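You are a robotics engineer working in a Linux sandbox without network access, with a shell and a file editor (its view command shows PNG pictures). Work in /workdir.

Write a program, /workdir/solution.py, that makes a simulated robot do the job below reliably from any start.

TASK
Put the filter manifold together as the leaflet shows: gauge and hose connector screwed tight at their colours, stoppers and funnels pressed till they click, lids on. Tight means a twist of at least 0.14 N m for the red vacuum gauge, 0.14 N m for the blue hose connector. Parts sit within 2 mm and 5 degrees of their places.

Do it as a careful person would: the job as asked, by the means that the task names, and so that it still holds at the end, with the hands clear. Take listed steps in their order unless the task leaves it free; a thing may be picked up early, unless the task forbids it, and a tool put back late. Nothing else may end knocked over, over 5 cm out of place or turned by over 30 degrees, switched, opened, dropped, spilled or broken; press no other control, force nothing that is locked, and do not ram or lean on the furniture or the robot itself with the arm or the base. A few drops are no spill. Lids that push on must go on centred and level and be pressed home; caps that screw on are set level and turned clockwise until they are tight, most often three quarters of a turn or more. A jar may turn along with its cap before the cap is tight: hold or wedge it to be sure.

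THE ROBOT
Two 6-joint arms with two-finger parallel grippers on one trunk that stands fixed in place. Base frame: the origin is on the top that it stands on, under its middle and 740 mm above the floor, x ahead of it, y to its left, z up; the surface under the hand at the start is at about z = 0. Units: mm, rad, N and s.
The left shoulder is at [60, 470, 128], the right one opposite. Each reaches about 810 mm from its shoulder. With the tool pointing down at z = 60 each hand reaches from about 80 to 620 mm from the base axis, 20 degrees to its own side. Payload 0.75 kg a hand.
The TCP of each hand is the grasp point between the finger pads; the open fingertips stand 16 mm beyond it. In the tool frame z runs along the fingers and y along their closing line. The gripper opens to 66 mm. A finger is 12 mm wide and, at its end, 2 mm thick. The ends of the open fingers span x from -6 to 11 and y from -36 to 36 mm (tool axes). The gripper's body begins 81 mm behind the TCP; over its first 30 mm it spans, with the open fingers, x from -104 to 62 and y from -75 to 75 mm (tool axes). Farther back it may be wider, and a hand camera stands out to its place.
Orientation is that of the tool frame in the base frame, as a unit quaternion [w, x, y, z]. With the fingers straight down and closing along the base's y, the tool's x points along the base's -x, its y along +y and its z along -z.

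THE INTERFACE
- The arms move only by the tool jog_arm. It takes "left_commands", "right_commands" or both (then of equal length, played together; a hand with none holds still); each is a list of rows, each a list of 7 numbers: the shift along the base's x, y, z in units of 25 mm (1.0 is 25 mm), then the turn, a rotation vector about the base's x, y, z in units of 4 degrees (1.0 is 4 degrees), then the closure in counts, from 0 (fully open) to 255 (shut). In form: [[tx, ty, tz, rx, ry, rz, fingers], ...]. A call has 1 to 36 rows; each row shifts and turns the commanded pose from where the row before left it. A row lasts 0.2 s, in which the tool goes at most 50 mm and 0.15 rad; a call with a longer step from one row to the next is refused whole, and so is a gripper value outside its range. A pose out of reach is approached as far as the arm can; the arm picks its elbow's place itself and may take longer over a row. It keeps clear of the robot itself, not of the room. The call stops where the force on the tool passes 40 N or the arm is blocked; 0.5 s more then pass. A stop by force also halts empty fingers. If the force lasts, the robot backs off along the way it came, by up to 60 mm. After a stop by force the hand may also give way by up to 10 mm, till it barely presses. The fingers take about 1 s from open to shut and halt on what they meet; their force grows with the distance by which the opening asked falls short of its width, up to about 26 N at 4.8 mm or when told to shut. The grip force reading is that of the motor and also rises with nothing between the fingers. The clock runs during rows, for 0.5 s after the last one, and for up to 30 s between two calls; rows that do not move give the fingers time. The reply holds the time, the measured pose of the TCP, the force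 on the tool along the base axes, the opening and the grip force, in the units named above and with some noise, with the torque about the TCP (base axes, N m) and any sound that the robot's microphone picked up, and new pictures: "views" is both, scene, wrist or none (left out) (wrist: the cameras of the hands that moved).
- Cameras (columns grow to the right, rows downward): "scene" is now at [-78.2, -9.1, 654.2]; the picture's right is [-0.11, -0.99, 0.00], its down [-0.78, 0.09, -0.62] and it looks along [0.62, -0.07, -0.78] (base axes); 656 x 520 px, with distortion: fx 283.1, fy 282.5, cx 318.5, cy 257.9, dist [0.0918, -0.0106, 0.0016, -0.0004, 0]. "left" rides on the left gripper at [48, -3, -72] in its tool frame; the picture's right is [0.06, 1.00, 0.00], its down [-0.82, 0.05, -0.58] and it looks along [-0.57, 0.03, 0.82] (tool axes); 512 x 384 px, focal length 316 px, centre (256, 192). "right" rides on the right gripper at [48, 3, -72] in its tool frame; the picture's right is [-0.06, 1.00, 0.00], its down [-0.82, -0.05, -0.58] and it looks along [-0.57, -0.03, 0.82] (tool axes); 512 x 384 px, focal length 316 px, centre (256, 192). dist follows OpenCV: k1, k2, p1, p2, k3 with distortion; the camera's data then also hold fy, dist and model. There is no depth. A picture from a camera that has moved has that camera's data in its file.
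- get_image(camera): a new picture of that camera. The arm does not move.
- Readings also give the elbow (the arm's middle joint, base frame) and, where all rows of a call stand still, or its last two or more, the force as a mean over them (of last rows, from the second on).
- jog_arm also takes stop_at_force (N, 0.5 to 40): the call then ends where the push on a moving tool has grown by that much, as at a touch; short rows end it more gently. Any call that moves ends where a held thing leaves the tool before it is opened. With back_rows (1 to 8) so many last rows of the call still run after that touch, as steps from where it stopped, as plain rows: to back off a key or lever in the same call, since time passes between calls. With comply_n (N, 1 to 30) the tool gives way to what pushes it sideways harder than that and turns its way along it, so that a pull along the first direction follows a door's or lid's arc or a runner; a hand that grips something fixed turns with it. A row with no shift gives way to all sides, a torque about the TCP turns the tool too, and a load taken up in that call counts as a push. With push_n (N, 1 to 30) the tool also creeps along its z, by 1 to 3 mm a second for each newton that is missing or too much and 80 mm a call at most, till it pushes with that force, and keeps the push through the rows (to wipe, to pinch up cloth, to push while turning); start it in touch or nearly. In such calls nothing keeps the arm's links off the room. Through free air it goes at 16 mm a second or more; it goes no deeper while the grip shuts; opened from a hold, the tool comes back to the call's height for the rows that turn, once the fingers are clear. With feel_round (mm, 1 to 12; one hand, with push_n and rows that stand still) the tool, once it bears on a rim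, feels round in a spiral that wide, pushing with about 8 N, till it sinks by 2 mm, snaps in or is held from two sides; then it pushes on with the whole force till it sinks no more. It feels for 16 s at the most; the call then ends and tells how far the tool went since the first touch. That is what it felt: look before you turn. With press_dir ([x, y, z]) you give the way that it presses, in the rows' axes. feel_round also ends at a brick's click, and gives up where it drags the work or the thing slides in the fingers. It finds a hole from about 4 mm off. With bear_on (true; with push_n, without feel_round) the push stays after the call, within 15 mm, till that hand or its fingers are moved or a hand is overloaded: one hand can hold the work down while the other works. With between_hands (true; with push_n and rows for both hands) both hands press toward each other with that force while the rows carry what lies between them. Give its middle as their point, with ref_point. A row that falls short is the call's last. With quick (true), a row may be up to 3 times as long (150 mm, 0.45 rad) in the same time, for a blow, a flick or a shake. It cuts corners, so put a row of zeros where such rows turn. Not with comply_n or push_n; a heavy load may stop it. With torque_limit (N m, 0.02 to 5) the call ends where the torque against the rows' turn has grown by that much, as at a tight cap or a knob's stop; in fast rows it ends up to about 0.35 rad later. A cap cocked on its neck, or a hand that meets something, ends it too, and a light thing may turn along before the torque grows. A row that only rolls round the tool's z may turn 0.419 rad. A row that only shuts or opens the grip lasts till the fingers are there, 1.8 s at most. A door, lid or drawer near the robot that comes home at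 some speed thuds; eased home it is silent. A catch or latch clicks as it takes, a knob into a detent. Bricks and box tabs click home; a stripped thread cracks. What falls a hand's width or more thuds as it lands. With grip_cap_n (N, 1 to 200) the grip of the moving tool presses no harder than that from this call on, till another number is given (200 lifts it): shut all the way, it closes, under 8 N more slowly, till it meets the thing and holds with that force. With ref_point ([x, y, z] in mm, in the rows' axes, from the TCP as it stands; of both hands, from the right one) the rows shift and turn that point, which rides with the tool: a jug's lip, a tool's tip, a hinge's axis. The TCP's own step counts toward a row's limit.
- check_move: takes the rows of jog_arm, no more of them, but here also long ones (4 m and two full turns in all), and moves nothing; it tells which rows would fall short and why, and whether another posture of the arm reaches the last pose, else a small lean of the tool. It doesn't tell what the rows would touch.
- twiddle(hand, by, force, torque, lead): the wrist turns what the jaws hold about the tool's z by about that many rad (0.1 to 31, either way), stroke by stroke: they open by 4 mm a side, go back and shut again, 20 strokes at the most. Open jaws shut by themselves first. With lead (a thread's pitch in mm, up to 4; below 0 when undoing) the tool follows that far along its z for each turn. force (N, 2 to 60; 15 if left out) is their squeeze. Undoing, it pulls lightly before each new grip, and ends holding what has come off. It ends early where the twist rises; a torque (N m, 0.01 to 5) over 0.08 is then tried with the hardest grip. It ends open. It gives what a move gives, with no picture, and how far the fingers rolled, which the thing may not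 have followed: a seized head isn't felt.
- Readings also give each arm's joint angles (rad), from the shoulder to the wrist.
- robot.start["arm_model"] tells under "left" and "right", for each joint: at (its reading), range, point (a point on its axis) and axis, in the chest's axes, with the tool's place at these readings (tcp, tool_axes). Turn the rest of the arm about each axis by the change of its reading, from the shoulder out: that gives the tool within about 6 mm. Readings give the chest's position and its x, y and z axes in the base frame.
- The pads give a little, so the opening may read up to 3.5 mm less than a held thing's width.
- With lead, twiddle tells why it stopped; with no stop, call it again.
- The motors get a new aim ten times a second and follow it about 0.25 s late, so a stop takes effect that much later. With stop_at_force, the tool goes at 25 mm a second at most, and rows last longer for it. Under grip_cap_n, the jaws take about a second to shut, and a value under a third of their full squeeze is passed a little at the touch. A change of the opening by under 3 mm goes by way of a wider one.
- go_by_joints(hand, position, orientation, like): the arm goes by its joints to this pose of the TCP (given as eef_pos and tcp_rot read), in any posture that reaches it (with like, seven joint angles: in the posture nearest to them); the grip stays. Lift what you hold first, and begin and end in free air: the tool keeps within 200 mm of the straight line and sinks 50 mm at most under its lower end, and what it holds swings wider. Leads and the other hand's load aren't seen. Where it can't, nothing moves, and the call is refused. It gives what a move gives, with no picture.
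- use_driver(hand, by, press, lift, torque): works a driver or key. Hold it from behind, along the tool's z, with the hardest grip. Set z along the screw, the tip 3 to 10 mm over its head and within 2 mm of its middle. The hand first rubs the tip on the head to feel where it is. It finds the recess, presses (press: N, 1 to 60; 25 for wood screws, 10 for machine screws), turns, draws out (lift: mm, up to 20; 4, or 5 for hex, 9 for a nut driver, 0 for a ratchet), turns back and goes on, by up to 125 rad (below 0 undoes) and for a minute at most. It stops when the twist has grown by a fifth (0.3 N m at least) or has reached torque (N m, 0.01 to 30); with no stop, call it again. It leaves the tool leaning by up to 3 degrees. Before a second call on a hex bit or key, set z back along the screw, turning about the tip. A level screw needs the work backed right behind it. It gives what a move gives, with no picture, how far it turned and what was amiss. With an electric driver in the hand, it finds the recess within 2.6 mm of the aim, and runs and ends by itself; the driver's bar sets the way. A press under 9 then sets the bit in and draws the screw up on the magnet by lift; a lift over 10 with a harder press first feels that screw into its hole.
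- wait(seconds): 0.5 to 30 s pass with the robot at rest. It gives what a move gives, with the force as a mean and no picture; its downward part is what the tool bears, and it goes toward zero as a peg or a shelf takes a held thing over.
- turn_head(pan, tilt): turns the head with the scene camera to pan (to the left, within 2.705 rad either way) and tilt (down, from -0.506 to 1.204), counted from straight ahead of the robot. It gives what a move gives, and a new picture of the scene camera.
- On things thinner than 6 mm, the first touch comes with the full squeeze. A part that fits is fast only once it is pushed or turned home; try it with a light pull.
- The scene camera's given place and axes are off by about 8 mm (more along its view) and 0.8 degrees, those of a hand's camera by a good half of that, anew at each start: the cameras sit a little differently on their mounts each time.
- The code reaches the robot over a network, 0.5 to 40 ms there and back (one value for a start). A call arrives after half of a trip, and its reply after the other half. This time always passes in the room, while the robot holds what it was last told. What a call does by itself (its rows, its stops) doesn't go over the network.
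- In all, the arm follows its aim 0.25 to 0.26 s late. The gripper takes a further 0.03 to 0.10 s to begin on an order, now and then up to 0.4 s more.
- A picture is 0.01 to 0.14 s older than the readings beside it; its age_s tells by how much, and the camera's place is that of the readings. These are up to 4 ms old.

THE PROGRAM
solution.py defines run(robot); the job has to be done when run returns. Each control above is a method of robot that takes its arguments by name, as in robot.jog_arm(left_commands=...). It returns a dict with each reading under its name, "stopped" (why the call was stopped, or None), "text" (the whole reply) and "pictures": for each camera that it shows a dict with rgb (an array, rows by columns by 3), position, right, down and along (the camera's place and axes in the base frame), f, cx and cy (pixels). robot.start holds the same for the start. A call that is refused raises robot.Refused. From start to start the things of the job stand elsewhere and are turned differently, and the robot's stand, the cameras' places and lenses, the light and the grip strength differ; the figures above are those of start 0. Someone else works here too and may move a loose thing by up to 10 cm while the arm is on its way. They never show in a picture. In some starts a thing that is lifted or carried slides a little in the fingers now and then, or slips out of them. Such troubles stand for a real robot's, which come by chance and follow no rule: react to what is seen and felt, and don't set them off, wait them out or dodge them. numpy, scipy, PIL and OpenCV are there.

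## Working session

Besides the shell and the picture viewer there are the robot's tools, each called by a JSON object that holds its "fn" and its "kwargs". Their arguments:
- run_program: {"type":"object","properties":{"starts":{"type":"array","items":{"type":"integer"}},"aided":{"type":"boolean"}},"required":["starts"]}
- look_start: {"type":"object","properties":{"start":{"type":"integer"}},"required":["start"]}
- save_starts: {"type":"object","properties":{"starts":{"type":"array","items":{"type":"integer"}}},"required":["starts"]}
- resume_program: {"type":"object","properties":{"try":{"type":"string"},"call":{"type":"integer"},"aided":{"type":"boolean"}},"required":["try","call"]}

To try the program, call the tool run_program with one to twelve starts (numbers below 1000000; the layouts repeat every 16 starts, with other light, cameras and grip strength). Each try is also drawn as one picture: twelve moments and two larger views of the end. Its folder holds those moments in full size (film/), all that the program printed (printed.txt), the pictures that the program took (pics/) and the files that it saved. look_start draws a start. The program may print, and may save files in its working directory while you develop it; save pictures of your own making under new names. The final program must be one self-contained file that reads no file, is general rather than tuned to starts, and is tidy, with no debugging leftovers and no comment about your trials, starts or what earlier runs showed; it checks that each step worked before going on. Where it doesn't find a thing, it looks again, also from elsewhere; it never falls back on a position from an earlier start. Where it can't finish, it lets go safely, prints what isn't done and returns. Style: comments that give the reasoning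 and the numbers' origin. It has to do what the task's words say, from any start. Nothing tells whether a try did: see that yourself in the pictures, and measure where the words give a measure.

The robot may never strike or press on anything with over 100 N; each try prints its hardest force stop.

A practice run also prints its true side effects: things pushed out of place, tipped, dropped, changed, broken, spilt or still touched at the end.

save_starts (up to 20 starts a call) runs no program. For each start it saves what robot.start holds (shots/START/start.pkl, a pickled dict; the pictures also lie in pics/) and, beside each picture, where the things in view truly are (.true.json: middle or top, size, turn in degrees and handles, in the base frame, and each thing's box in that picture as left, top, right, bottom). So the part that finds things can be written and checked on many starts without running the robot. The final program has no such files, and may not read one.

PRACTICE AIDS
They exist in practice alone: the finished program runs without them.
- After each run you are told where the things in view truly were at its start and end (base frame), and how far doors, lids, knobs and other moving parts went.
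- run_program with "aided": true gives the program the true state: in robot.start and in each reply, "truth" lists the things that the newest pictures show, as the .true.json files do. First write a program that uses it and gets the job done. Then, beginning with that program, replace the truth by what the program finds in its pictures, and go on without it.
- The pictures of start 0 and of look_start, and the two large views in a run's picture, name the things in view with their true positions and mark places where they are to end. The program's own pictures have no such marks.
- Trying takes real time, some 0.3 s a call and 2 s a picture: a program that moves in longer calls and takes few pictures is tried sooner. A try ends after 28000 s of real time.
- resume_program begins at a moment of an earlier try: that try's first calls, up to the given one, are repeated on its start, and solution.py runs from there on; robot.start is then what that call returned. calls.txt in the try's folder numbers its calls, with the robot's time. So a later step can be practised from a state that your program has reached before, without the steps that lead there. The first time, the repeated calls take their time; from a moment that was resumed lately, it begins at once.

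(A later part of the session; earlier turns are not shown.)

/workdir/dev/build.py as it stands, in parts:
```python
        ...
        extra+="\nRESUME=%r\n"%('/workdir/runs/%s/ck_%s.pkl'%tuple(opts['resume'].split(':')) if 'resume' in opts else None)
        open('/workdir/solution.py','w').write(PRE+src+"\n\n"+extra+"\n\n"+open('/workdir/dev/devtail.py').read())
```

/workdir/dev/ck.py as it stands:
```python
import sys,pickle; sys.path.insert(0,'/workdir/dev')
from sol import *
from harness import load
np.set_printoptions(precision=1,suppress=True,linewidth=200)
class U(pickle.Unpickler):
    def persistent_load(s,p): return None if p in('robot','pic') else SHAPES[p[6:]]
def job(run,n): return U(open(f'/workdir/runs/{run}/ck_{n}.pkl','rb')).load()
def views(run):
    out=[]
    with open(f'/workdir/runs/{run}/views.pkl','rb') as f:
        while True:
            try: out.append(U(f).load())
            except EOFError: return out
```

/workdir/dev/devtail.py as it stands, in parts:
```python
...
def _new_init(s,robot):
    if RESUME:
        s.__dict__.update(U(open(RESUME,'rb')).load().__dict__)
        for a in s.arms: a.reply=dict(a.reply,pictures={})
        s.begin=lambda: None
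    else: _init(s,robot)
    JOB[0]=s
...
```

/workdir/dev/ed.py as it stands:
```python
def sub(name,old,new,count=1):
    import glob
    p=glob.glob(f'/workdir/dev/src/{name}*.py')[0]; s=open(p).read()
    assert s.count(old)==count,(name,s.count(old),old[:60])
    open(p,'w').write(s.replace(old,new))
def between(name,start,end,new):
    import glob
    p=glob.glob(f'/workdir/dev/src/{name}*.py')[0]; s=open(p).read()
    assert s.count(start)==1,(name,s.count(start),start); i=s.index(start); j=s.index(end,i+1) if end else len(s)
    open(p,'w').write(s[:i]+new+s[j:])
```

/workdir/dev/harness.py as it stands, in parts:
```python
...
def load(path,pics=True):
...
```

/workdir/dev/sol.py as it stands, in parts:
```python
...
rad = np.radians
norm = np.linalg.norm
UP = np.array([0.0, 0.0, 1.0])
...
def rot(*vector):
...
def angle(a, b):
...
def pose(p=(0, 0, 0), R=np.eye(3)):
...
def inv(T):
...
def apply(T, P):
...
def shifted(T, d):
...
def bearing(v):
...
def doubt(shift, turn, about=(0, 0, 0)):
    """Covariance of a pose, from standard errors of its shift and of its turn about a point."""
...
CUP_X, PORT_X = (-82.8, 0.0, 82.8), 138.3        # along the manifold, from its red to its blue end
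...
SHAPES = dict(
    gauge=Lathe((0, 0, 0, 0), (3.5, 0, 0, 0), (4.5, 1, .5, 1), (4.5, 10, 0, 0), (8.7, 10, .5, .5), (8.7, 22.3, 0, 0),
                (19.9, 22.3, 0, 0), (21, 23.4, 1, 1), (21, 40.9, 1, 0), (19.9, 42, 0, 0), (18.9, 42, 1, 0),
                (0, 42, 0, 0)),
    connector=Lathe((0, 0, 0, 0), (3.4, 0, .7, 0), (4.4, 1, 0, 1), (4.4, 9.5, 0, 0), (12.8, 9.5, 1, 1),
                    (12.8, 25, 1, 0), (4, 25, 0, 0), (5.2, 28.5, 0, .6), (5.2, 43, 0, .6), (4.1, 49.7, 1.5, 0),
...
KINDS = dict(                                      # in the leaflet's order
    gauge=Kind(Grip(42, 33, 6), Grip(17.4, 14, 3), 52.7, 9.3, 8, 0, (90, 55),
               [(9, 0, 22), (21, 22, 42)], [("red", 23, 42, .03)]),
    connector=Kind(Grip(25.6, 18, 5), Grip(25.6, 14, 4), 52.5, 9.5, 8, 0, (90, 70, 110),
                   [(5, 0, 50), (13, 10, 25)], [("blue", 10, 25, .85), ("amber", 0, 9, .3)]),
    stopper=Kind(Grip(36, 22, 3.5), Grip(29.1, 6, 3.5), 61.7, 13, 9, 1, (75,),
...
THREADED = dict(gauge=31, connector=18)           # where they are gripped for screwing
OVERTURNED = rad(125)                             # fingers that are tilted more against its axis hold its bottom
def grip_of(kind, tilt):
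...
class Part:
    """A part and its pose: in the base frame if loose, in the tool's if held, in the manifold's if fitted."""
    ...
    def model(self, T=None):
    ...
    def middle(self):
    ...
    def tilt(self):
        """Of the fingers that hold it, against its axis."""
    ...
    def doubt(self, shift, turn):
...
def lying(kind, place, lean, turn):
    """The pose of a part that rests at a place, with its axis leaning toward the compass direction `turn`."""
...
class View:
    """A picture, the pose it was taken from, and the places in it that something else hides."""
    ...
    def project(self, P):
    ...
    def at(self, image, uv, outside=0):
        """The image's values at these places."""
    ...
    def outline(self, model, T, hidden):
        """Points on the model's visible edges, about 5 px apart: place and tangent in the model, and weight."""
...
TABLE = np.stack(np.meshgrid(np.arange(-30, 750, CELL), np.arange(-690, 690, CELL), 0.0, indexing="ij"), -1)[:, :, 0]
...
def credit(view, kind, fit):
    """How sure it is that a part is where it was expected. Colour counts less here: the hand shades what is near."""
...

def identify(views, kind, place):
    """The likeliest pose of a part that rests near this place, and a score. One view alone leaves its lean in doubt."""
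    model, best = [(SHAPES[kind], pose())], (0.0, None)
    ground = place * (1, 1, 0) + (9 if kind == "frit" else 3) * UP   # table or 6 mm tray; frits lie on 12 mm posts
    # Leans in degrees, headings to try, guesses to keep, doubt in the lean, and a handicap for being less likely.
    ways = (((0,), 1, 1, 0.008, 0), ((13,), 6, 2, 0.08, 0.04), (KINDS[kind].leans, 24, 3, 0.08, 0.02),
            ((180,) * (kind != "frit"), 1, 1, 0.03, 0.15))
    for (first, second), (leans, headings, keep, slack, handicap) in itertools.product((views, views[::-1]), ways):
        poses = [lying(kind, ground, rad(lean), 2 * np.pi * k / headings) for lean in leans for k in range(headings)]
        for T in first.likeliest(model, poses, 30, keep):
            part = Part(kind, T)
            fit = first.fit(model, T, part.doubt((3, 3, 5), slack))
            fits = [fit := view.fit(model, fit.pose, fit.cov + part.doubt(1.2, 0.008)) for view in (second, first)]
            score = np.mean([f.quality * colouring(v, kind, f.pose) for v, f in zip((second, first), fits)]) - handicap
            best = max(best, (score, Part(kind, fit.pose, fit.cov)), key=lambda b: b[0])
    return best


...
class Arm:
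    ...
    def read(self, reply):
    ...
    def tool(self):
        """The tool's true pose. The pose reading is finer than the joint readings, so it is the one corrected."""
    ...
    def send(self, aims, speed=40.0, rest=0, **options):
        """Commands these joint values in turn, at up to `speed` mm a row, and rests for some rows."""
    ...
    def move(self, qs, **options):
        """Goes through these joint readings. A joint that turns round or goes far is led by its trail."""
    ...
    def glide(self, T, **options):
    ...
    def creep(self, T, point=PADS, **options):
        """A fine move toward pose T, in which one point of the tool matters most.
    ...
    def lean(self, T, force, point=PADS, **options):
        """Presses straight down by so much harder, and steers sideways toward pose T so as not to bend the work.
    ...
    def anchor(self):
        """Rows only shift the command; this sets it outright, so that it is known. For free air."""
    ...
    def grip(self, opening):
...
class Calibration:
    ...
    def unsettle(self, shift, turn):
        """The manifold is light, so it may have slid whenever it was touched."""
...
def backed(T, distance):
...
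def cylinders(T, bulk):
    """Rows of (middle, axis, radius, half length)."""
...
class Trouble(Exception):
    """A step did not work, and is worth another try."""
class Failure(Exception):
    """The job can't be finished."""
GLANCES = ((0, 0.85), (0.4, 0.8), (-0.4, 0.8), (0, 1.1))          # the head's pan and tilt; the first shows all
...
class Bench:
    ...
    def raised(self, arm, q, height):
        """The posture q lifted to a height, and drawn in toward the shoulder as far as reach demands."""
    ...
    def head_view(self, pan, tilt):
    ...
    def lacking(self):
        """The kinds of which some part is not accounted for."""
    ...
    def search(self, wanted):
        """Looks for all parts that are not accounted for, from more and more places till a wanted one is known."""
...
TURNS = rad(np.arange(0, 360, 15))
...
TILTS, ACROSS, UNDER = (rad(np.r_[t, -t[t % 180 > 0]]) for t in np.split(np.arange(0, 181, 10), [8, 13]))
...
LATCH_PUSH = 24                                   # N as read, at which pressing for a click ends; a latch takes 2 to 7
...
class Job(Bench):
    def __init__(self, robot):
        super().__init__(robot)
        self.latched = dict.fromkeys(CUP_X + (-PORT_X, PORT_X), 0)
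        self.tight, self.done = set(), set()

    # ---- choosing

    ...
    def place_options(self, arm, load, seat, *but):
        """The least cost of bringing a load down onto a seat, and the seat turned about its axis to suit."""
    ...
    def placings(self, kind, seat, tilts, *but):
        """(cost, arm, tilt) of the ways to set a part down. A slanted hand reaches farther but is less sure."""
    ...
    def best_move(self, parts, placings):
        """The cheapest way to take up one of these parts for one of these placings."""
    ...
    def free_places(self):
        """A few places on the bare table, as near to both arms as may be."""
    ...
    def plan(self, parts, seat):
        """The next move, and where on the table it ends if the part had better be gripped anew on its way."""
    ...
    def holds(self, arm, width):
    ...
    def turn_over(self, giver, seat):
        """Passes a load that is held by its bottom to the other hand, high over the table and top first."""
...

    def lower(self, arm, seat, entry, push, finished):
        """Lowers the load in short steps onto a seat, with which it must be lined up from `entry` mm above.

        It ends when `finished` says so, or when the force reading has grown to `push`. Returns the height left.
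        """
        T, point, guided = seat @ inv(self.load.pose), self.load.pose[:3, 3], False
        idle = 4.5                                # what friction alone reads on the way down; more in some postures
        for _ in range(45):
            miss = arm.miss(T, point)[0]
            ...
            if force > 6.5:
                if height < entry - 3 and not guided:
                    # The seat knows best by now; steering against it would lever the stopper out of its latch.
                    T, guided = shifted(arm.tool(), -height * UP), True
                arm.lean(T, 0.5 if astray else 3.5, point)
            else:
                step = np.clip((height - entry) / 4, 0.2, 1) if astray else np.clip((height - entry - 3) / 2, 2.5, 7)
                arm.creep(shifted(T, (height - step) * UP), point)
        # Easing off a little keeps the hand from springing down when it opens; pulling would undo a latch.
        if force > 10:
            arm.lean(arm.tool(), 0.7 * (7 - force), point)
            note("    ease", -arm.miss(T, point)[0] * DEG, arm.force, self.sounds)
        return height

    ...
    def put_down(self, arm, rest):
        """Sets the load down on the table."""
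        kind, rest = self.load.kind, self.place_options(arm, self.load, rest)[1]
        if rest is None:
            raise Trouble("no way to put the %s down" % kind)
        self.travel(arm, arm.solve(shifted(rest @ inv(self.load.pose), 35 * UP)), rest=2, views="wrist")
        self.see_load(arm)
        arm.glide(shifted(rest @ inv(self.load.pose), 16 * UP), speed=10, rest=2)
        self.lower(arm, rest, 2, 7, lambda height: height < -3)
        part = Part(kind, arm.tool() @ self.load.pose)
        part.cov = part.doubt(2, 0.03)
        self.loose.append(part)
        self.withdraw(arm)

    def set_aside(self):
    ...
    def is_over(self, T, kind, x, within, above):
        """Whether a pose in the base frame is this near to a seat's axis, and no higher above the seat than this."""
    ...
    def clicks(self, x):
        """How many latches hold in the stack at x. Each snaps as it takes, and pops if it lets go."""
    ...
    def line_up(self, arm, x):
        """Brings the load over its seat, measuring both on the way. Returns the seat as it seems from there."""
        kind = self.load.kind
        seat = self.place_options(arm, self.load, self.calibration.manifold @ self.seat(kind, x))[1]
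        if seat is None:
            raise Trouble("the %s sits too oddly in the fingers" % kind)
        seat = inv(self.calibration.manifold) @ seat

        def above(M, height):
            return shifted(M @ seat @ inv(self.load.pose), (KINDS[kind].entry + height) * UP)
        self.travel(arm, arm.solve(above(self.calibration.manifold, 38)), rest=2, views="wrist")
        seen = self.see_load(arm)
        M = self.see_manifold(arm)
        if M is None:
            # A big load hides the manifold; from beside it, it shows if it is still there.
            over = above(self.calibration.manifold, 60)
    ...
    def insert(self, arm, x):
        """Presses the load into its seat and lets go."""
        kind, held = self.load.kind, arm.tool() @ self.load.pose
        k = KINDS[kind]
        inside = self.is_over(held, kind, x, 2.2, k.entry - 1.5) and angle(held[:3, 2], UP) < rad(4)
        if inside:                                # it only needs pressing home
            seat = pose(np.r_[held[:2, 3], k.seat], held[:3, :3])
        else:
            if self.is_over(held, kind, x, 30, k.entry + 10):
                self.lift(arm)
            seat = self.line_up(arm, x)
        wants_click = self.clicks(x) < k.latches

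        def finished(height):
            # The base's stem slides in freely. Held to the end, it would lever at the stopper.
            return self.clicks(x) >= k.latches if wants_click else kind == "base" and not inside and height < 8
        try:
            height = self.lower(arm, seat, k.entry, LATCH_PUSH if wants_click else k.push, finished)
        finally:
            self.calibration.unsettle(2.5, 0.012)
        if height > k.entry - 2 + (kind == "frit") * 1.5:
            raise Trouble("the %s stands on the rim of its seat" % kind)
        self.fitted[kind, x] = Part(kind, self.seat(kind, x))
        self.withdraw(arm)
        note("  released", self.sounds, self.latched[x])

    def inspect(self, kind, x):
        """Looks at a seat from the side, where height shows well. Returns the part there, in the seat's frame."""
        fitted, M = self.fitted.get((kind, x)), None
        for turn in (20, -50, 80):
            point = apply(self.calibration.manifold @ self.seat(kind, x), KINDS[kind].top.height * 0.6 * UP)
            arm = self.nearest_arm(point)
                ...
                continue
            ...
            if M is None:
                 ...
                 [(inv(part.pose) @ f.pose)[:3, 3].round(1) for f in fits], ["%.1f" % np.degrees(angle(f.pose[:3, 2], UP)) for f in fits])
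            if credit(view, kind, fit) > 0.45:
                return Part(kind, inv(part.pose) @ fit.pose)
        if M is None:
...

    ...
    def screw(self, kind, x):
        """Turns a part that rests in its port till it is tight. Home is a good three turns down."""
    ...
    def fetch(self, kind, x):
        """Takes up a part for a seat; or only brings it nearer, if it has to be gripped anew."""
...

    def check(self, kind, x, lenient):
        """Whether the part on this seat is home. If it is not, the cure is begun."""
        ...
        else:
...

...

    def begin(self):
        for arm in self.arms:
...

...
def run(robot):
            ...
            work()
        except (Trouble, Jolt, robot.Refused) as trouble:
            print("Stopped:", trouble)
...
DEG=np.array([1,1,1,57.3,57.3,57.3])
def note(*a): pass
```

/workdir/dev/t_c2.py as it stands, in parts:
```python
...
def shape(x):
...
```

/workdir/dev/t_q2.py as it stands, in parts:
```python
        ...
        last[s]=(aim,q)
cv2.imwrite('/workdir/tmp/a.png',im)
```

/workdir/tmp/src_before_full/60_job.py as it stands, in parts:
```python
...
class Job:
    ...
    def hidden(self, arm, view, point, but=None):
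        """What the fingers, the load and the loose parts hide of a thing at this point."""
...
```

```bash
cd /workdir/dev; cat > e2.py <<'E'
from ed import *
between('70','    def lower(','        # Easing off','''    def lower(self, arm, seat, entry, push, floor, clicked=lambda: False):
        """Lowers the load in short steps onto a seat, with which it must be lined up from `entry` mm above.

        It ends at the height `floor`, at a click, or when the force reading has grown to `push`. Returns the height.
        """
        T, point, guided = seat @ inv(self.load.pose), self.load.pose[:3, 3], False
        idle = 4.5                                # what friction alone reads on the way down; more in some postures
        for _ in range(45):
            miss = arm.miss(T, point)[0]
            height = -miss[2]
            if height > entry + 3:
                idle = max(idle, min(arm.force[2], 9))
            force = arm.force[2] - idle + 4.5
            note("    lower", -miss * DEG, arm.force, self.sounds)
            # A step errs by about 1 mm, which is more than some seats allow. So it waits for a good one.
            astray = norm(miss[:2]) > 1.1 and entry - 1.5 < height < entry + 6
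            if clicked() or height < floor and not astray or force > (push if height < entry - 3 else min(push + 2, 13)):
                break
            if force > 6.5:
                if height < entry - 3 and not guided:
                    # The seat knows best by now; steering against it would lever the stopper out of its latch.
                    T, guided = shifted(arm.tool(), -height * UP), True
                arm.lean(T, 0.5 if astray else 3.5, point)
            else:
                step = np.clip((height - entry) / 4, 0.2, 1) if astray else np.clip((height - entry - 3) / 2, 2.5, 7)
                arm.creep(shifted(T, max(height - step, floor - 1) * UP), point)
''')
sub('70','self.lower(arm, rest, 2, 7, lambda height: height < -3)','self.lower(arm, rest, 2, 7, -3)')
between('70','        wants_click = self.clicks','        self.fitted[kind, x] = Part(kind, self.seat(kind, x))\n        self.withdraw','''        wants_click = self.clicks(x) < k.latches
        # A base or a frit slides in by its weight. Held to the end, it would lever the stopper out of its latch.
        floor = dict(base=-6 if inside else 8, frit=4.3).get(kind, -6)
        try:
            height = self.lower(arm, seat, k.entry, LATCH_PUSH if wants_click else k.push, floor,
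                                lambda: wants_click and self.clicks(x) >= k.latches)
        finally:
            self.calibration.unsettle(2.5, 0.012)
        if not -5 < height < max(k.entry - 2, floor + 1.3):
            raise Trouble("the %s misses its seat" % kind)
''')
sub('70','''            if credit(view, kind, fit) > 0.45:
''','''            if credit(view, kind, fit) > 0.45 and fit.pose[2, 3] > part.pose[2, 3] - 2.5:
''')
between('70','    def check(','    def begin','''    def check(self, kind, x, cures):
        """Whether the part on this seat is home. If it is not, the cure is begun."""
        seen, k = self.inspect(kind, x), KINDS[kind]
        if seen is None:
            del self.fitted[kind, x]
            self.astray = True
            return False
        # Of the 2 mm and 5 degrees allowed, 40 % are left for the camera's errors, unless cures have not helped.
        lenient = next(cures) > 2
        height, share = seen.pose[2, 3], 1 if lenient else 0.6
        centred = norm(seen.pose[:2, 3]) < 2 and angle(seen.pose[:3, 2], UP) < rad(5 * share)
        if kind in ("base", "frit") and self.clicks(x) < 1:
            height -= 1.5                         # the stopper has popped up; pressing the funnel will drive it home
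        note("check", self.clicks(x), k.latches)
        if kind in THREADED and centred and height < 6.5:
            if kind in self.tight and height < 2 * share:
                return True
            self.screw(kind, x)
        elif centred and height < 2 * share and (lenient or self.clicks(x) >= k.latches):
            return True
        else:
            del self.fitted[kind, x]
            seen.pose = self.calibration.manifold @ self.seat(kind, x) @ seen.pose
            seen.cov = seen.doubt(0.7, 0.01)
            self.loose.append(seen)
        return False

    def recover(self, kind, x):
        """Brings the working arm into free air, and takes stock of what it holds."""
        arm, self.astray = self.busy, True
        if arm is None:
            return
        self.shunned.append(self.goal)
        arm.send([], rest=5)
        if self.load is not None and not self.holds(arm, grip_of(kind, self.load.tilt()).width):
            self.load = None                      # it has slipped out
        if self.load is None:
            if self.is_over(arm.tool(), kind, x, 35, 170):      # the part may be on its seat; the next look will tell
                self.fitted[kind, x] = Part(kind, self.seat(kind, x))
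                self.loose = [part for part in self.loose if not self.is_over(part.pose, kind, x, 25, 45)]
            if arm.closure == 255:
                arm.grip(arm.width + 12)
        with contextlib.suppress(Jolt):
            arm.glide(shifted(arm.tool(), 30 * UP) if self.load else backed(arm.tool(), 30), speed=10)
        arm.move([self.raised(arm, arm.q, arm.tool()[2, 3] + 20)], speed=15)
        arm.anchor()

    def advance(self, kind, x, cures):
        """Does the next thing for one seat, whatever the state of affairs. Whether its part is seen to be home."""
        note("TRY")
        seat = self.calibration.manifold @ self.seat(kind, x)
        if (kind, x) in self.fitted:
            return self.check(kind, x, cures)
        if self.load is None:
            if kind in self.lacking() and (self.astray or all(part.kind != kind for part in self.loose)):
                self.search(kind)
            self.astray = False
            self.fetch(kind, x)
        elif self.load.tilt() > OVERTURNED:
            self.turn_over(self.busy, seat)
        elif self.place_options(self.busy, self.load, seat)[0] > 30:
            self.set_aside()                      # it sits oddly in the fingers, or it is the other arm's turn
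        else:
            self.insert(self.busy, x)
        return False

    def fit(self, kind, x):
        """Works on one seat till its part is home. If it fails again and again, the part is gripped anew."""
        cures, self.shunned = itertools.count(1), []
        for troubles in range(12):
            try:
                if troubles:
                    self.recover(kind, x)
                    if self.load is not None and troubles % 3 == 0:
                        self.set_aside()
                if any(self.advance(kind, x, cures) for _ in range(24)):
                    self.clicks(x)
                    return
                break
            except (Trouble, Jolt, self.robot.Refused) as trouble:
                note("TROUBLE", kind, x, repr(trouble))
                print("Trying again: %s" % trouble)
        raise Failure("the %s will not go home" % kind)

''')
sub('70','''        self.tight, self.done = set(), set()
''','''        self.tight, self.done = set(), set()
        self.astray = False                       # whether a part may have gone somewhere unseen
''')
sub('70','except (Trouble, Jolt, robot.Refused) as trouble:','except (Trouble, Failure, Jolt, robot.Refused) as trouble:')
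sub('70','''        seat = self.place_options(arm, self.load, self.calibration.manifold @ self.seat(kind, x))[1]
        if seat is None:
            raise Trouble("the %s sits too oddly in the fingers" % kind)
        seat = inv(self.calibration.manifold) @ seat
''','''        seat = self.place_options(arm, self.load, self.calibration.manifold @ self.seat(kind, x))[1]
        seat = inv(self.calibration.manifold) @ seat
''')
E
python e2.py; sed -i 's/self\.astray/self.strayed/g; s/arm, self.strayed = /arm, self.strayed = /' src/70_job.py; python - <<'E'
import re
p='/workdir/dev/ck.py'; s=open(p).read()
s=s.replace("def job(run,n): return U(open(f'/workdir/runs/{run}/ck_{n}.pkl','rb')).load()","""def job(run,n):
    j=U(open(f'/workdir/runs/{run}/ck_{n}.pkl','rb')).load()
    for k,v in dict(other_hand=[],goal=None,shunned=[],strayed=False,bare=np.zeros(TABLE.shape[:2])).items(): j.__dict__.setdefault(k,v)
    return j
def with_head(j,run,n):
    L=load(f'/workdir/runs/{run}/log.pkl',pics=False)
    H=[e for e in L if e['name']=='turn_head' and e['kw']['pan']==0]; e=min(H,key=lambda e:abs(e['n']-n))
    pic=dict(e['r']['pictures']['scene']); pic['rgb']=cv2.imdecode(pic['rgb'],1)
    class R:
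        def turn_head(s,**k): return dict(pictures=dict(scene=pic))
    j.robot=R(); j.busy=None; j.head_view(*GLANCES[0]); return j""")
open(p,'w').write(s)
p='/workdir/dev/devtail.py'; s=open(p).read()
s=s.replace("        s.__dict__.update(U(","        s.__dict__.update(other_hand=[],goal=None,shunned=[],strayed=False,bare=np.zeros(TABLE.shape[:2]))\n        s.__dict__.update(U(")
open(p,'w').write(s)
E
python build.py; cat > t_a.py <<'E'
from ck import *
import sol,time
sol.note=lambda *a: print('   ',*a)
for run,n,kind,x in (('017_start65',139,'connector',PORT_X),('017_start67',136,'connector',PORT_X),('017_start66',147,'connector',PORT_X),('017_start73',280,'stopper',-82.8),('017_start64',402,'base',-82.8)):
    j=with_head(job(run,n),run,n)
    j.furniture[4]=cylinders(pose(j.arms[0].shoulder*(1,1,0)),[(88,0,160)])[0]; j.furniture[6]=cylinders(pose(j.arms[1].shoulder*(1,1,0)),[(88,0,160)])[0]
    t=time.time(); move,rest=j.plan([p for p in j.loose if p.kind==kind],j.calibration.manifold@j.seat(kind,x))
    print(run,move.arm.side,np.degrees(move.tilt),rest is not None and rest[:3,3],'%.1fs'%(time.time()-t))
E
python t_a.py
```

```text
    plan direct inf None
    plan by [225. -15.   0.] 3 inf + 3.0 None
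    plan by [ 90. 105.   0.] 3 inf + 3.2 None
    plan by [  60. -120.    0.] 3 inf + 3.0 None
    plan by [450.   0.   0.] 3 inf + 4.0 None
    plan by [ 15. 150.   0.] 3 inf + 5.4 None
    plan by [ 90. 195.   0.] 3 inf + 5.5 None
    plan by [230.6 -31.6  12.8] 6 0.2 + 26.6 ('right', -90)
    plan by [461.2  13.5  12.8] 6 7.5 + 16.9 ('right', -80)
    plan by [ 90.8 212.5  12.8] 6 inf + 15.2 None
017_start65 right -80.0 [461.2  13.5  12.8] 7.5s
    plan direct inf None
    plan by [135.   0.   0.] 3 inf + 3.0 None
    plan by [225.   0.   0.] 3 inf + 3.0 None
    plan by [180. -75.   0.] 3 inf + 3.0 None
    plan by [180.  75.   0.] 3 inf + 3.2 None
    plan by [  90. -105.    0.] 3 inf + 3.0 None
    plan by [ 60. 120.   0.] 3 inf + 3.4 None
    plan by [137.8 -17.3  12.8] 6 4.6 + 19.5 ('right', 90)
    plan by [137.8  17.3  12.8] 6 4.7 + 19.3 ('right', -90)
    plan by [230.8 -16.5  12.8] 6 4.6 + 20.0 ('right', 90)
    plan by [230.8  16.5  12.8] 6 4.7 + 18.7 ('right', -90)
    plan by [183.8 -92.1  12.8] 6 4.6 + 14.4 ('right', 90)
    plan by [183.8  92.1  12.8] 6 5.0 + 14.5 ('right', -90)
017_start67 right 90.0 [183.8 -92.1  12.8] 10.4s
    plan direct 11.7 ('right', array([ 128., -345.,   14.]), 60)
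    plan by [240.  60.   0.] 3 inf + 3.0 None
    plan by [165. 105.   0.] 3 inf + 3.0 None
    plan by [ 60. 120.   0.] 3 11.1 + 3.0 ('right', 60)
    plan by [ 195. -105.    0.] 3 11.0 + 3.0 ('right', 60)
    plan by [  60. -135.    0.] 3 11.2 + 3.0 ('right', 60)
    plan by [ 285. -120.    0.] 3 11.4 + 3.0 ('right', 60)
017_start66 right 59.99999999999999 False 10.6s
    plan direct 5.1 ('left', array([180., 330.,   1.]), -40)
017_start73 left -40.0 False 0.4s
    plan direct inf None
017_start64 left -170.0 False 0.3s
```

```bash
cd /workdir/dev; cat > e3.py <<'E'
from ed import *
between('70','            places = self.free_places()\n            # Upright','        if best[1] is None and KINDS','''            places = self.free_places()
            # Upright; or else lying the right way round for an arm to stand it up. Each has its toll.
            rests = [(lying(kind, place, 0, 0), TILTS, 3) for place in places]
            rests += [(lying(kind, place, rad(lean), turn), ACROSS, 6) for place in places for turn in TURNS[::3]
                      for lean in KINDS[kind].leans[:1] if best[0] > 12]
            onward = [(toll + self.best_move([Part(kind, rest)], placings)[0], rest, tilts) for rest, tilts, toll in rests]
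            for later, rest, tilts in sorted(onward, key=lambda way: way[0]):
                if later < best[0] - 0.5:
                    cost, move = self.best_move(parts, self.placings(kind, rest, tilts, *parts))
                    note("plan by", rest[:3, 3], "%.1f + %.1f" % (cost, later), move and (move.arm.side, round(np.degrees(move.tilt))))
                    best = min(best, (cost + later, move, rest), key=lambda b: b[0])
''')
E
python e3.py; python build.py; python t_a.py
```

```text
    plan direct inf None
    plan by [225. -15.   0.] inf + 3.0 None
    plan by [  60. -120.    0.] inf + 3.0 None
    plan by [ 90. 105.   0.] inf + 3.2 None
    plan by [450.   0.   0.] inf + 4.0 None
    plan by [ 15. 150.   0.] inf + 5.4 None
    plan by [ 90. 195.   0.] inf + 5.5 None
    plan by [ 77.6 207.4  12.8] inf + 11.7 None
    plan by [  2.6 162.4  12.8] inf + 11.8 None
    plan by [ 77.6 117.4  12.8] 1.8 + 14.0 ('right', -90)
    plan by [237.4 -27.4  12.8] 0.1 + 14.0 ('right', -90)
017_start65 right -90.0 [237.4 -27.4  12.8] 14.5s
    plan direct inf None
    plan by [180. -75.   0.] inf + 3.0 None
    plan by [  90. -105.    0.] inf + 3.0 None
    plan by [135.   0.   0.] inf + 3.0 None
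    plan by [225.   0.   0.] inf + 3.0 None
    plan by [180.  75.   0.] inf + 3.2 None
    plan by [ 60. 120.   0.] inf + 3.4 None
    plan by [117.5   0.   12.8] 4.6 + 11.3 ('right', 90)
    plan by [  72.5 -105.    12.8] 4.6 + 11.3 ('right', 90)
    plan by [ 47.6 132.4  12.8] 6.4 + 11.6 ('right', 80)
    plan by [167.6 -62.6  12.8] 4.7 + 11.7 ('right', 90)
    plan by [122.6  12.4  12.8] 4.7 + 11.8 ('right', 90)
    plan by [ 77.6 -92.6  12.8] 4.7 + 12.0 ('right', 90)
    plan by [  77.6 -117.4   12.8] 4.6 + 12.4 ('right', 90)
    plan by [102.4 -92.6  12.8] 4.7 + 12.6 ('right', -90)
    plan by [192.4 -62.6  12.8] 4.7 + 13.2 ('right', -90)
    plan by [237.4  12.4  12.8] 4.7 + 13.2 ('right', -90)
    plan by [167.6  87.4  12.8] 4.8 + 13.6 ('right', 90)
    plan by [225.   17.5  12.8] 4.7 + 14.3 ('right', -90)
    plan by [237.4 -12.4  12.8] 4.6 + 14.9 ('right', 90)
    plan by [180.  -57.5  12.8] 4.7 + 15.3 ('right', -90)
017_start67 right 90.0 [117.5   0.   12.8] 20.0s
    plan direct 11.7 ('right', array([ 128., -345.,   14.]), 60)
    plan by [  60. -135.    0.] 11.2 + 3.0 ('right', 60)
    plan by [ 285. -120.    0.] 11.4 + 3.0 ('right', 60)
    plan by [ 195. -105.    0.] 11.0 + 3.0 ('right', 60)
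    plan by [165. 105.   0.] inf + 3.0 None
    plan by [240.  60.   0.] inf + 3.0 None
    plan by [ 60. 120.   0.] 11.1 + 3.0 ('right', 60)
017_start66 right 59.99999999999999 False 5.4s
    plan direct 5.1 ('left', array([180., 330.,   1.]), -40)
017_start73 left -40.0 False 0.3s
    plan direct inf None
017_start64 left -170.0 False 0.3s
```

```bash
cd /workdir/dev; cat > t_empty.py <<'E'
# false positives of inspect() on empty seats: use the inspection views of the part below
from ck import *
import glob,collections
order=list(KINDS); R=collections.defaultdict(list)
for s in (66,69,71,74,77,68):
    run='017_start%d'%s; L={e['n']:e for e in load(f'/workdir/runs/{run}/log.pkl',pics=False)}
    for v in views(run):
        if v['rest'][1]!='inspect': continue
        side,_,kind,T,screens=v['rest']
        if kind in THREADED or kind=='lid': continue
        pic=dict(L[v['n']]['r']['pictures'][side]); pic['rgb']=cv2.imdecode(pic['rgb'],1)
        view=View(pic,v['pose']); view.hidden=np.unpackbits(v['hidden']).reshape(view.hidden.shape)>0
        view.screens=screens+[(SHAPES[kind],T)]
        nxt=order[order.index(kind)+1]
        part=Part(nxt,T@pose((0,0,KINDS[nxt].seat-KINDS[kind].seat)))
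        fits=[view.fit(part.model(pose()),shifted(part.pose,rise*UP),part.doubt(shift,lean)) for rise,shift,lean in ((1,(.5,.5,2),.008),(4,3,.1))]
        fit=fits[fits[1].quality>fits[0].quality+0.08]
        R[nxt].append((round(credit(view,nxt,fit),2),round(fit.pose[2,3]-part.pose[2,3],1)))
for k in R: print(k,[(float(a),float(b)) for a,b in sorted(R[k],reverse=True)[:8]])
E
python t_empty.py
```

```text
base [(0.29, 9.8), (0.24, 4.8), (0.23, 6.6), (0.2, 6.4), (0.1899999976158142, 5.5), (0.18, 6.6), (0.18, 4.9), (0.16, 5.1)]
frit [(0.81, -2.7), (0.8, -3.2), (0.79, -2.9), (0.79, -3.1), (0.77, -2.7), (0.77, -4.4), (0.76, -2.8), (0.74, -2.9)]
funnel [(0.33000001311302185, -1.2), (0.23000000417232513, 1.0), (0.2199999988079071, 1.6), (0.20000000298023224, 0.8), (0.1899999976158142, 0.4), (0.18000000715255737, 1.4), (0.17000000178813934, 1.6), (0.1599999964237213, 0.6)]
lid [(0.55, -5.3), (0.33000001311302185, -3.9), (0.3199999928474426, -1.9), (0.30000001192092896, -0.5), (0.30000001192092896, -4.0), (0.28999999165534973, -2.6), (0.28999999165534973, -4.1), (0.2800000011920929, -4.3)]
```

```bash
cd /workdir/dev; cat > t_empty2.py <<'E'
from ck import *
ims=[]
for s in (66,69,71,74):
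    run='017_start%d'%s; L={e['n']:e for e in load(f'/workdir/runs/{run}/log.pkl',pics=False)}
    for v in views(run):
        if v['rest'][1]!='inspect': continue
        side,_,kind,T,screens=v['rest']
        if kind not in('base','frit'): continue
        pic=dict(L[v['n']]['r']['pictures'][side]); pic['rgb']=cv2.imdecode(pic['rgb'],1)
        view=View(pic,v['pose']); view.hidden=np.unpackbits(v['hidden']).reshape(view.hidden.shape)>0
        view.screens=screens+([(SHAPES[kind],T)] if kind=='base' else [])
        part=Part('frit',T@pose((0,0,KINDS['frit'].seat-KINDS[kind].seat)))
        fit=view.fit(part.model(pose()),shifted(part.pose,1*UP),part.doubt((.5,.5,2),.008))
        c=view.project(part.middle()[None])[0].astype(int)
        im=cv2.resize(np.pad(pic['rgb'],((60,60),(60,60),(0,0)))[c[1]:c[1]+120,c[0]:c[0]+120,::-1],None,fx=2,fy=2,interpolation=cv2.INTER_CUBIC)
        P,_,_=view.outline(part.model(pose()),fit.pose,view.hidden)
        for u in (view.project(apply(fit.pose,P))-c+60)*2+0.5: cv2.circle(im,tuple(u.round().astype(int)),0,(0,0,255),-1)
        im=np.ascontiguousarray(im[::-1,::-1]); cv2.putText(im,'%s %.2f %.1f'%(kind,fit.quality,fit.pose[2,3]-part.pose[2,3]),(3,13),0,0.45,(0,255,0),1); ims.append(im)
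while len(ims)%6: ims.append(ims[0]*0)
cv2.imwrite('/workdir/tmp/a.png',np.vstack([np.hstack(ims[i:i+6]) for i in range(0,len(ims),6)]))
E
python t_empty2.py
```

```text
(no output)
```

View /workdir/tmp/a.png

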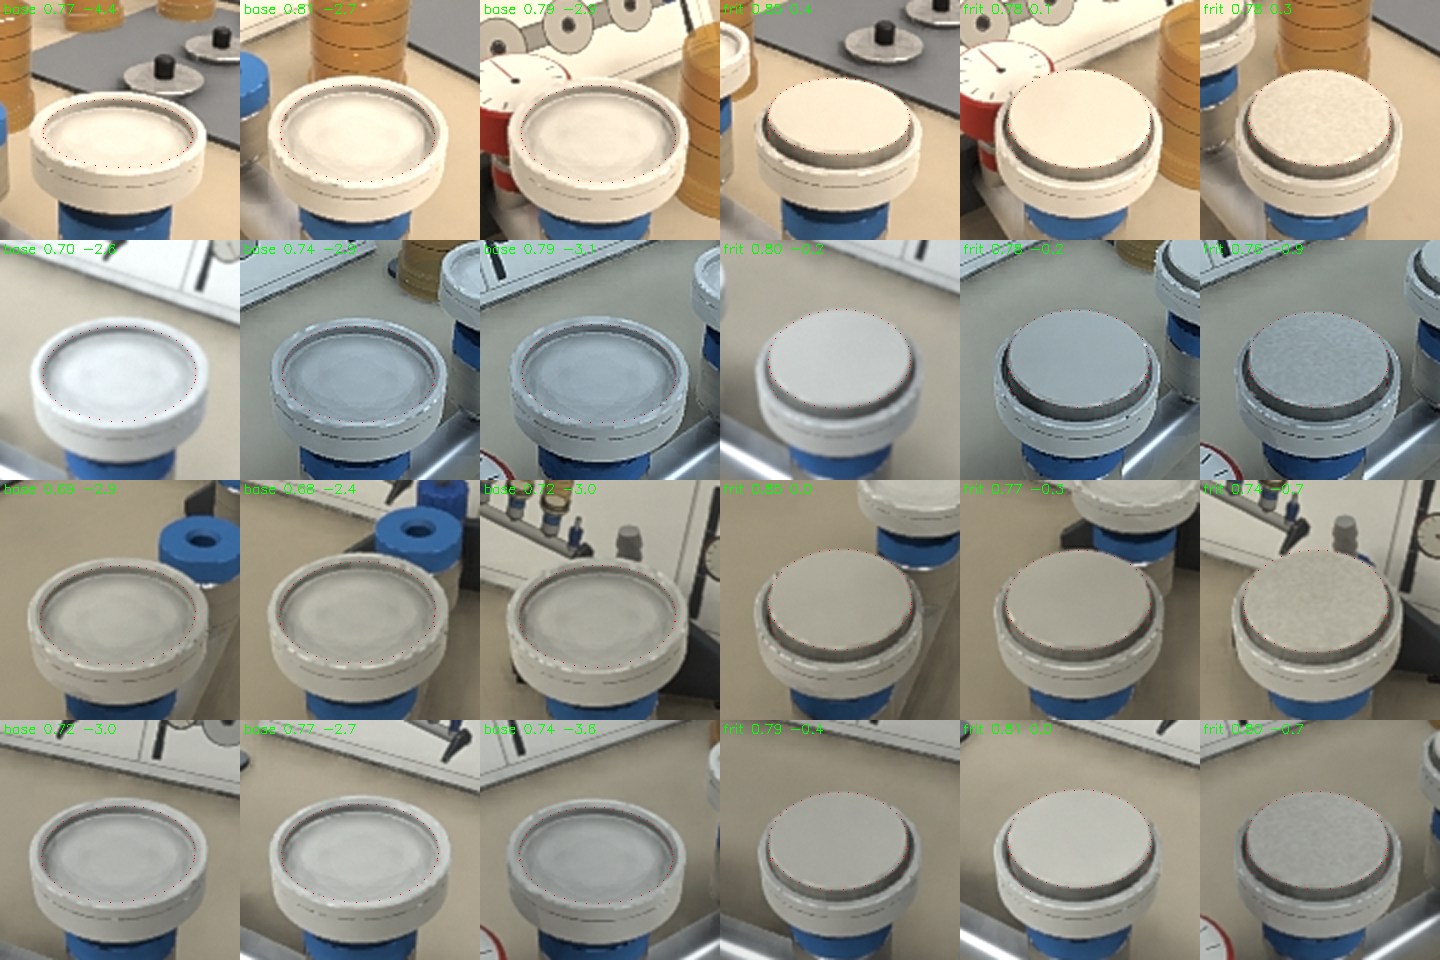

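```bash
cd /workdir/dev; cat > e4.py <<'E'
from ed import *
sub('35','''def identify(''','''def shows_side(view, T):
    """Whether a frit at T shows its shaded side. Its outline alone also suits the rim of an empty base."""
    turns = bearing(apply(inv(T), view.pose[:3, 3])) + np.linspace(-0.7, 0.7, 9)
    side, top = (view.at(view.image, view.project(apply(T, [rot(0, 0, turn) @ point for turn in turns]))).mean()
                 for point in ((22, 0, 6.8), (12, 0, 9)))
    return side < 0.85 * top


def identify(''')
sub('70','''            if credit(view, kind, fit) > 0.45 and fit.pose[2, 3] > part.pose[2, 3] - 2.5:
''','''            if (credit(view, kind, fit) > 0.45 and fit.pose[2, 3] > part.pose[2, 3] - 2.5
                    and (kind != "frit" or shows_side(view, fit.pose))):
''')
E
python e4.py; python build.py; sed -i 's/^        c=view.project(part.middle/        turns = bearing(apply(inv(fit.pose), view.pose[:3, 3])) + np.linspace(-0.7, 0.7, 9); a,b=(view.at(view.image, view.project(apply(fit.pose, [rot(0, 0, turn) @ point for turn in turns]))).mean() for point in ((22, 0, 6.8), (12, 0, 9))); print(kind,"%.2f"%(a\/b),end="; ")\n&/; s/(66,69,71,74)/(66,68,69,71,74,77)/' t_empty2.py; python t_empty2.py; python build.py dev resume=017_start64:402; sed -n 1,3p /workdir/runs/017_start64/calls.txt; grep -E "^ *40[123]" /workdir/runs/017_start64/calls.txt | cut -c1-150
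```

```text
base 0.93; base 0.96; base 1.00; frit 0.51; frit 0.53; frit 0.49; base 0.97; base 1.00; base 1.01; frit 0.56; frit 0.50; base 0.95; base 0.94; base 0.95; frit 0.46; frit 0.45; frit 0.45; base 1.02; base 1.02; base 1.04; frit 0.49; frit 0.52; frit 0.54; base 0.98; base 0.99; base 0.93; frit 0.53; frit 0.46; frit 0.49; base 0.97; base 0.95; base 0.99; frit 0.52; frit 0.50; frit 0.52; 1 0.8 s go_by_joints
2 6.4 s jog_arm
3 7.1 s go_by_joints
401 1053.6 s jog_arm
402 1060.4 s jog_arm
403 1067.5 s jog_arm
```

```bash
cd /workdir/dev; python - <<'E'
from ed import *
sub('35','return side < 0.85 * top','return side < 0.75 * top                      # half as bright with a frit, as bright without')
E
cat > t_stop.py <<'E'
_fit=Job.fit
def _fit1(self,kind,x):
    if kind not in ONLY: raise Failure('test ends')
    _fit(self,kind,x)
Job.fit=_fit1
ONLY=('base',)
E
python build.py dev resume=017_start64:402 test=t_stop
```

```text
(no output)
```

{"fn": "resume_program", "kwargs": {"try": "017_start64", "call": 402, "aided": true}}

```text
start 64: the program ran to its end; ended at 1155 s after 52 calls; force stops 0; side effects: none; picture: runs/019_start64/film.png
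truly, at the start (base frame, mm): steel manifold middle [336.0, -79.0, 38.0], turned -89.0 degrees; filter base middle [519.0, 387.0, 16.0], turned 92.0 degrees; glass frit middle [367.0, 323.0, 17.0], turned -90.0 degrees; funnel lid middle [367.0, -307.0, 19.0], turned -90.0 degrees; filter base middle [505.0, 199.0, 25.0], turned -52.0 degrees; glass frit middle [367.0, 235.0, 17.0], turned -90.0 degrees; funnel lid middle [406.0, -399.0, 19.0], turned 123.0 degrees; filter base middle [196.0, 26.0, 25.0], turned -180.0 degrees; glass frit middle [367.0, 147.0, 17.0], turned -90.0 degrees; funnel lid middle [367.0, -483.0, 19.0], turned -90.0 degrees; blue stopper middle [301.0, 378.0, 15.0], turned -84.0 degrees; filter funnel middle [465.0, -252.0, 43.0], turned 51.0 degrees; blue stopper middle [236.0, 238.0, 16.0], turned 36.0 degrees; filter funnel middle [613.0, -375.0, 39.0], turned -40.0 degrees; blue stopper middle [144.0, 130.0, 13.0], turned -47.0 degrees; filter funnel middle [647.0, -516.0, 39.0], turned -58.0 degrees
truly, at the end (base frame, mm): steel manifold middle [333.0, -79.0, 38.0], turned -89.0 degrees; filter base middle [333.0, -79.0, 85.0], turned 67.0 degrees; glass frit middle [367.0, 323.0, 17.0], turned -90.0 degrees; funnel lid middle [366.0, -307.0, 19.0], turned -90.0 degrees; filter base middle [332.0, 3.0, 85.0], turned -164.0 degrees; glass frit middle [367.0, 235.0, 17.0], turned -90.0 degrees; funnel lid middle [405.0, -399.0, 19.0], turned 123.0 degrees; filter base middle [334.0, -161.0, 85.0], turned 150.0 degrees; glass frit middle [367.0, 147.0, 17.0], turned -90.0 degrees; funnel lid middle [366.0, -483.0, 19.0], turned -90.0 degrees; blue stopper middle [333.0, -79.0, 74.0], turned 161.0 degrees; filter funnel middle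 [464.0, -251.0, 43.0], turned 51.0 degrees; blue stopper middle [332.0, 3.0, 74.0], turned 124.0 degrees; filter funnel middle [613.0, -375.0, 39.0], turned -40.0 degrees; blue stopper middle [334.0, -161.0, 74.0], turned -77.0 degrees; filter funnel middle [647.0, -516.0, 39.0], turned -58.0 degrees
Stopped: test ends
Not done: frit, frit, frit, funnel, funnel, funnel, lid, lid, lid
```

```bash
cd /workdir/dev; cut -c1-160 /workdir/runs/019_start64/notes.txt | head -60
```

```text
402 STEP base -82.8 clock 1060.4
402 TRY
402 plan direct inf None
402 pick base left tilt -170
402   travel right height 125 spare 23
403   travel left height 125 spare 16
404   part base q 0.83 n 154 colour 1.00 [-0.6  0.5  0.8 -0.7  0.2  0.3] at [582.9 225.5  50. ]
405   part base q 0.81 n 185 colour 1.00 [-0.3  0.2  0.1 -0.1 -0.3  0. ] at [582.6 225.7  50.1]
408   closed in [ 0.1  0.8 -1.1  0.5  0.3  0.2] [ 1.  -0.2  2.9]
410   gripped 8.5
411   load ['0.80', '0.80'] mid [10.8  0.  41.9] slid [0.5 0.  0. ] axis [10.7 -0.1 56.3] w 8.5
411 TRY
411   travel left height 125 spare 18
412   load ['0.77', '0.76'] mid [10.7 -0.  42.3] slid [-0.1 -0.   0.3] axis [10.7 -0.1 56.3] w 8.5
412 pick base right tilt 10
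412   travel right height 125 spare 11
413   part base q 0.66 n 203 colour 1.00 [ 0.2 -0.9  0.4 -1.6  0.6 -2.1] at [331.5  98.3 308.1]
414   part base q 0.73 n 240 colour 1.00 [-1.4  0.5  0.8  1.   0.2  1.3] at [330.1  98.8 308.9]
417   closed in [-1.9  1.  -0.  -0.2  0.   0.1] [-4.5 -9.  -6.1]
419   gripped 50.3
422   travel left height 125 spare 89
423 TRY
423   travel right height 0 spare 16
424   load ['0.67', '0.68'] mid [ 2.  -0.1  9.9] slid [-2.6 -0.1  0.5] axis [ -9.9   0.1 -56.4] w 50.3
424   manifold q 0.78 n 123 [ 0.1 -0.8 -0.7 -0.1  0.1  0. ] [333.5 -78.4]
425   load ['0.70', '0.70'] mid [ 2.  -0.   9.9] slid [-0.  0. -0.] axis [ -9.9   0.1 -56.4] w 50.3
425   manifold q 0.78 n 132 [ 0.3 -1.1  0.4 -0.1 -0.1  0.1] [333.4 -78.7]
425     lower [ 0.3 -0.9 46.4 -0.2 -0.1 -0.3] [ 7.6 13.6  2.9] []
426     lower [ 0.7  0.4 43.9  0.2  0.1  0.1] [ 5.7 11.2  3.3] []
427     lower [-0.2 -0.5 34.5 -0.1 -0.1  0.2] [ 7.6 11.6  2.8] []
428     lower [-0.   0.  31.6  0.1  0.  -0.1] [2.1 5.6 0. ] []
429     lower [ 1.  -2.3 28.1  0.  -0.  -0.1] [1.6 3.8 0.1] []
430     lower [-1.4  0.5 28.7  0.2 -0.3 -0.1] [ 5.8 10.   1.5] []
431     lower [-0.6  1.5 28.9  0.4 -0.5 -0.2] [3.3 7.8 0.9] []
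432     lower [ 1.  -0.7 28.7  0.5  0.1  0.1] [ 2.8  4.3 -0.2] []
433     lower [ 1.4 -0.3 29.   0.4 -0.7  0.3] [5.5 9.9 2.6] []
434     lower [ 1.3 -0.3 27.9  0.4 -0.5  0. ] [ 2.6  5.6 -0.8] []
435     lower [-3.1  0.9 27.9  0.2 -0.2  0.3] [3.  3.4 0. ] []
436     lower [-2.5  1.  28.4  0.5 -0.2  0.3] [4.2 6.3 1.1] []
437     lower [ 1.4 -0.1 28.4  0.5 -0.4 -0.4] [2.9 6.4 1. ] []
438     lower [-2.2 -0.5 28.2  0.1 -0.3  0.1] [ 1.1  2.1 -0.1] []
439     lower [-0.5  0.1 28.6  0.4 -0.2  0. ] [3.5 7.  0.7] []
440     lower [ 0.4  0.4 27.   0.6 -0.4  0. ] [4.7 7.9 1.8] []
441     lower [ 0.5  0.1 25.4  0.6 -0.4  0. ] [5.4 9.8 1.9] []
442     lower [-0.8  0.  21.   0.6 -0.3 -0.1] [ 6.9 10.3  3.5] []
443     lower [-0.9 -0.1 18.7  0.6 -0.3  0. ] [ 5.7 10.1  2.1] []
444     lower [-0.  -0.2 15.6  0.7 -0.5  0.2] [ 5.2 10.8  2.7] []
445     lower [-0.  -0.5 14.1  0.7 -0.5 -0.1] [ 5.4 10.5  1.2] []
446     lower [-0.6  0.1  9.3  1.  -0.3 -0.1] [4.6 9.3 0.6] []
447     lower [-0.7  0.3  8.5  0.9 -0.8  0.1] [5.8 8.3 1. ] []
448     lower [-0.6  0.3  8.2  0.8 -0.8  0.4] [4.4 8.4 1.1] []
449     lower [-0.2  0.5  7.7  1.2 -0.3 -0. ] [3.9 7.7 1.4] []
452   released [] 1
452 TRY
452   travel right height 0 spare 16
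453   manifold q 0.72 n 443 [ 0.3  0.1  0.5  0.  -0.1  0. ] [333.2 -78.8]
453 inspect base -82.8 ['0.66', '0.68'] colour 1.00 [array([-0.4,  0.1, -0.2]), array([-0.5,  0.1, -0.3])] ['0.5', '0.5']
453 check 1 0
453 STEP frit 82.8 clock 1147.9
453   travel right height 125 spare 25
```

View /workdir/runs/019_start64/film.png

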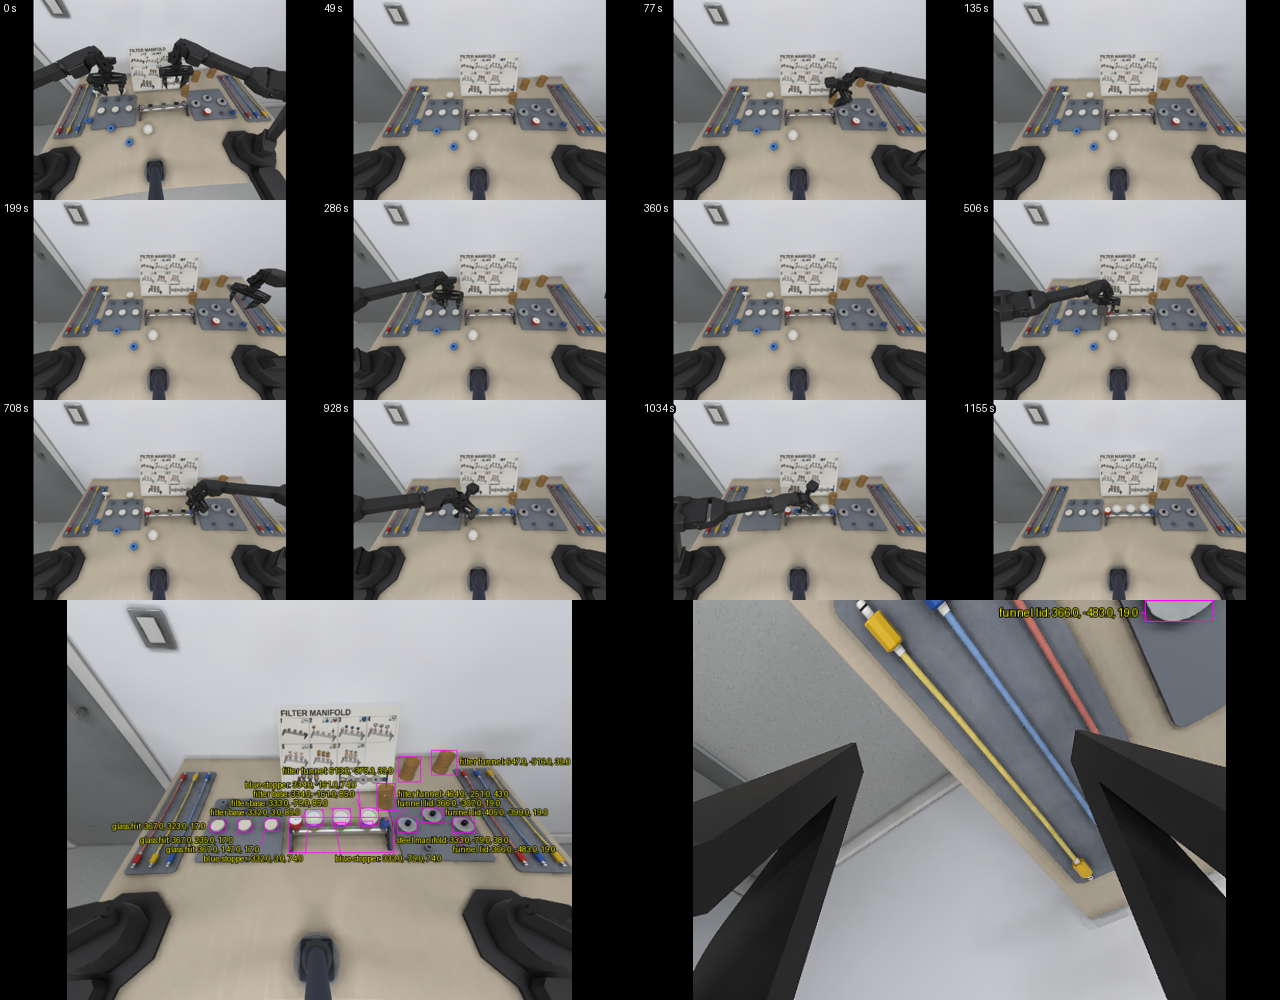

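```bash
cd /workdir/dev; python build.py dev
```

```text
(no output)
```

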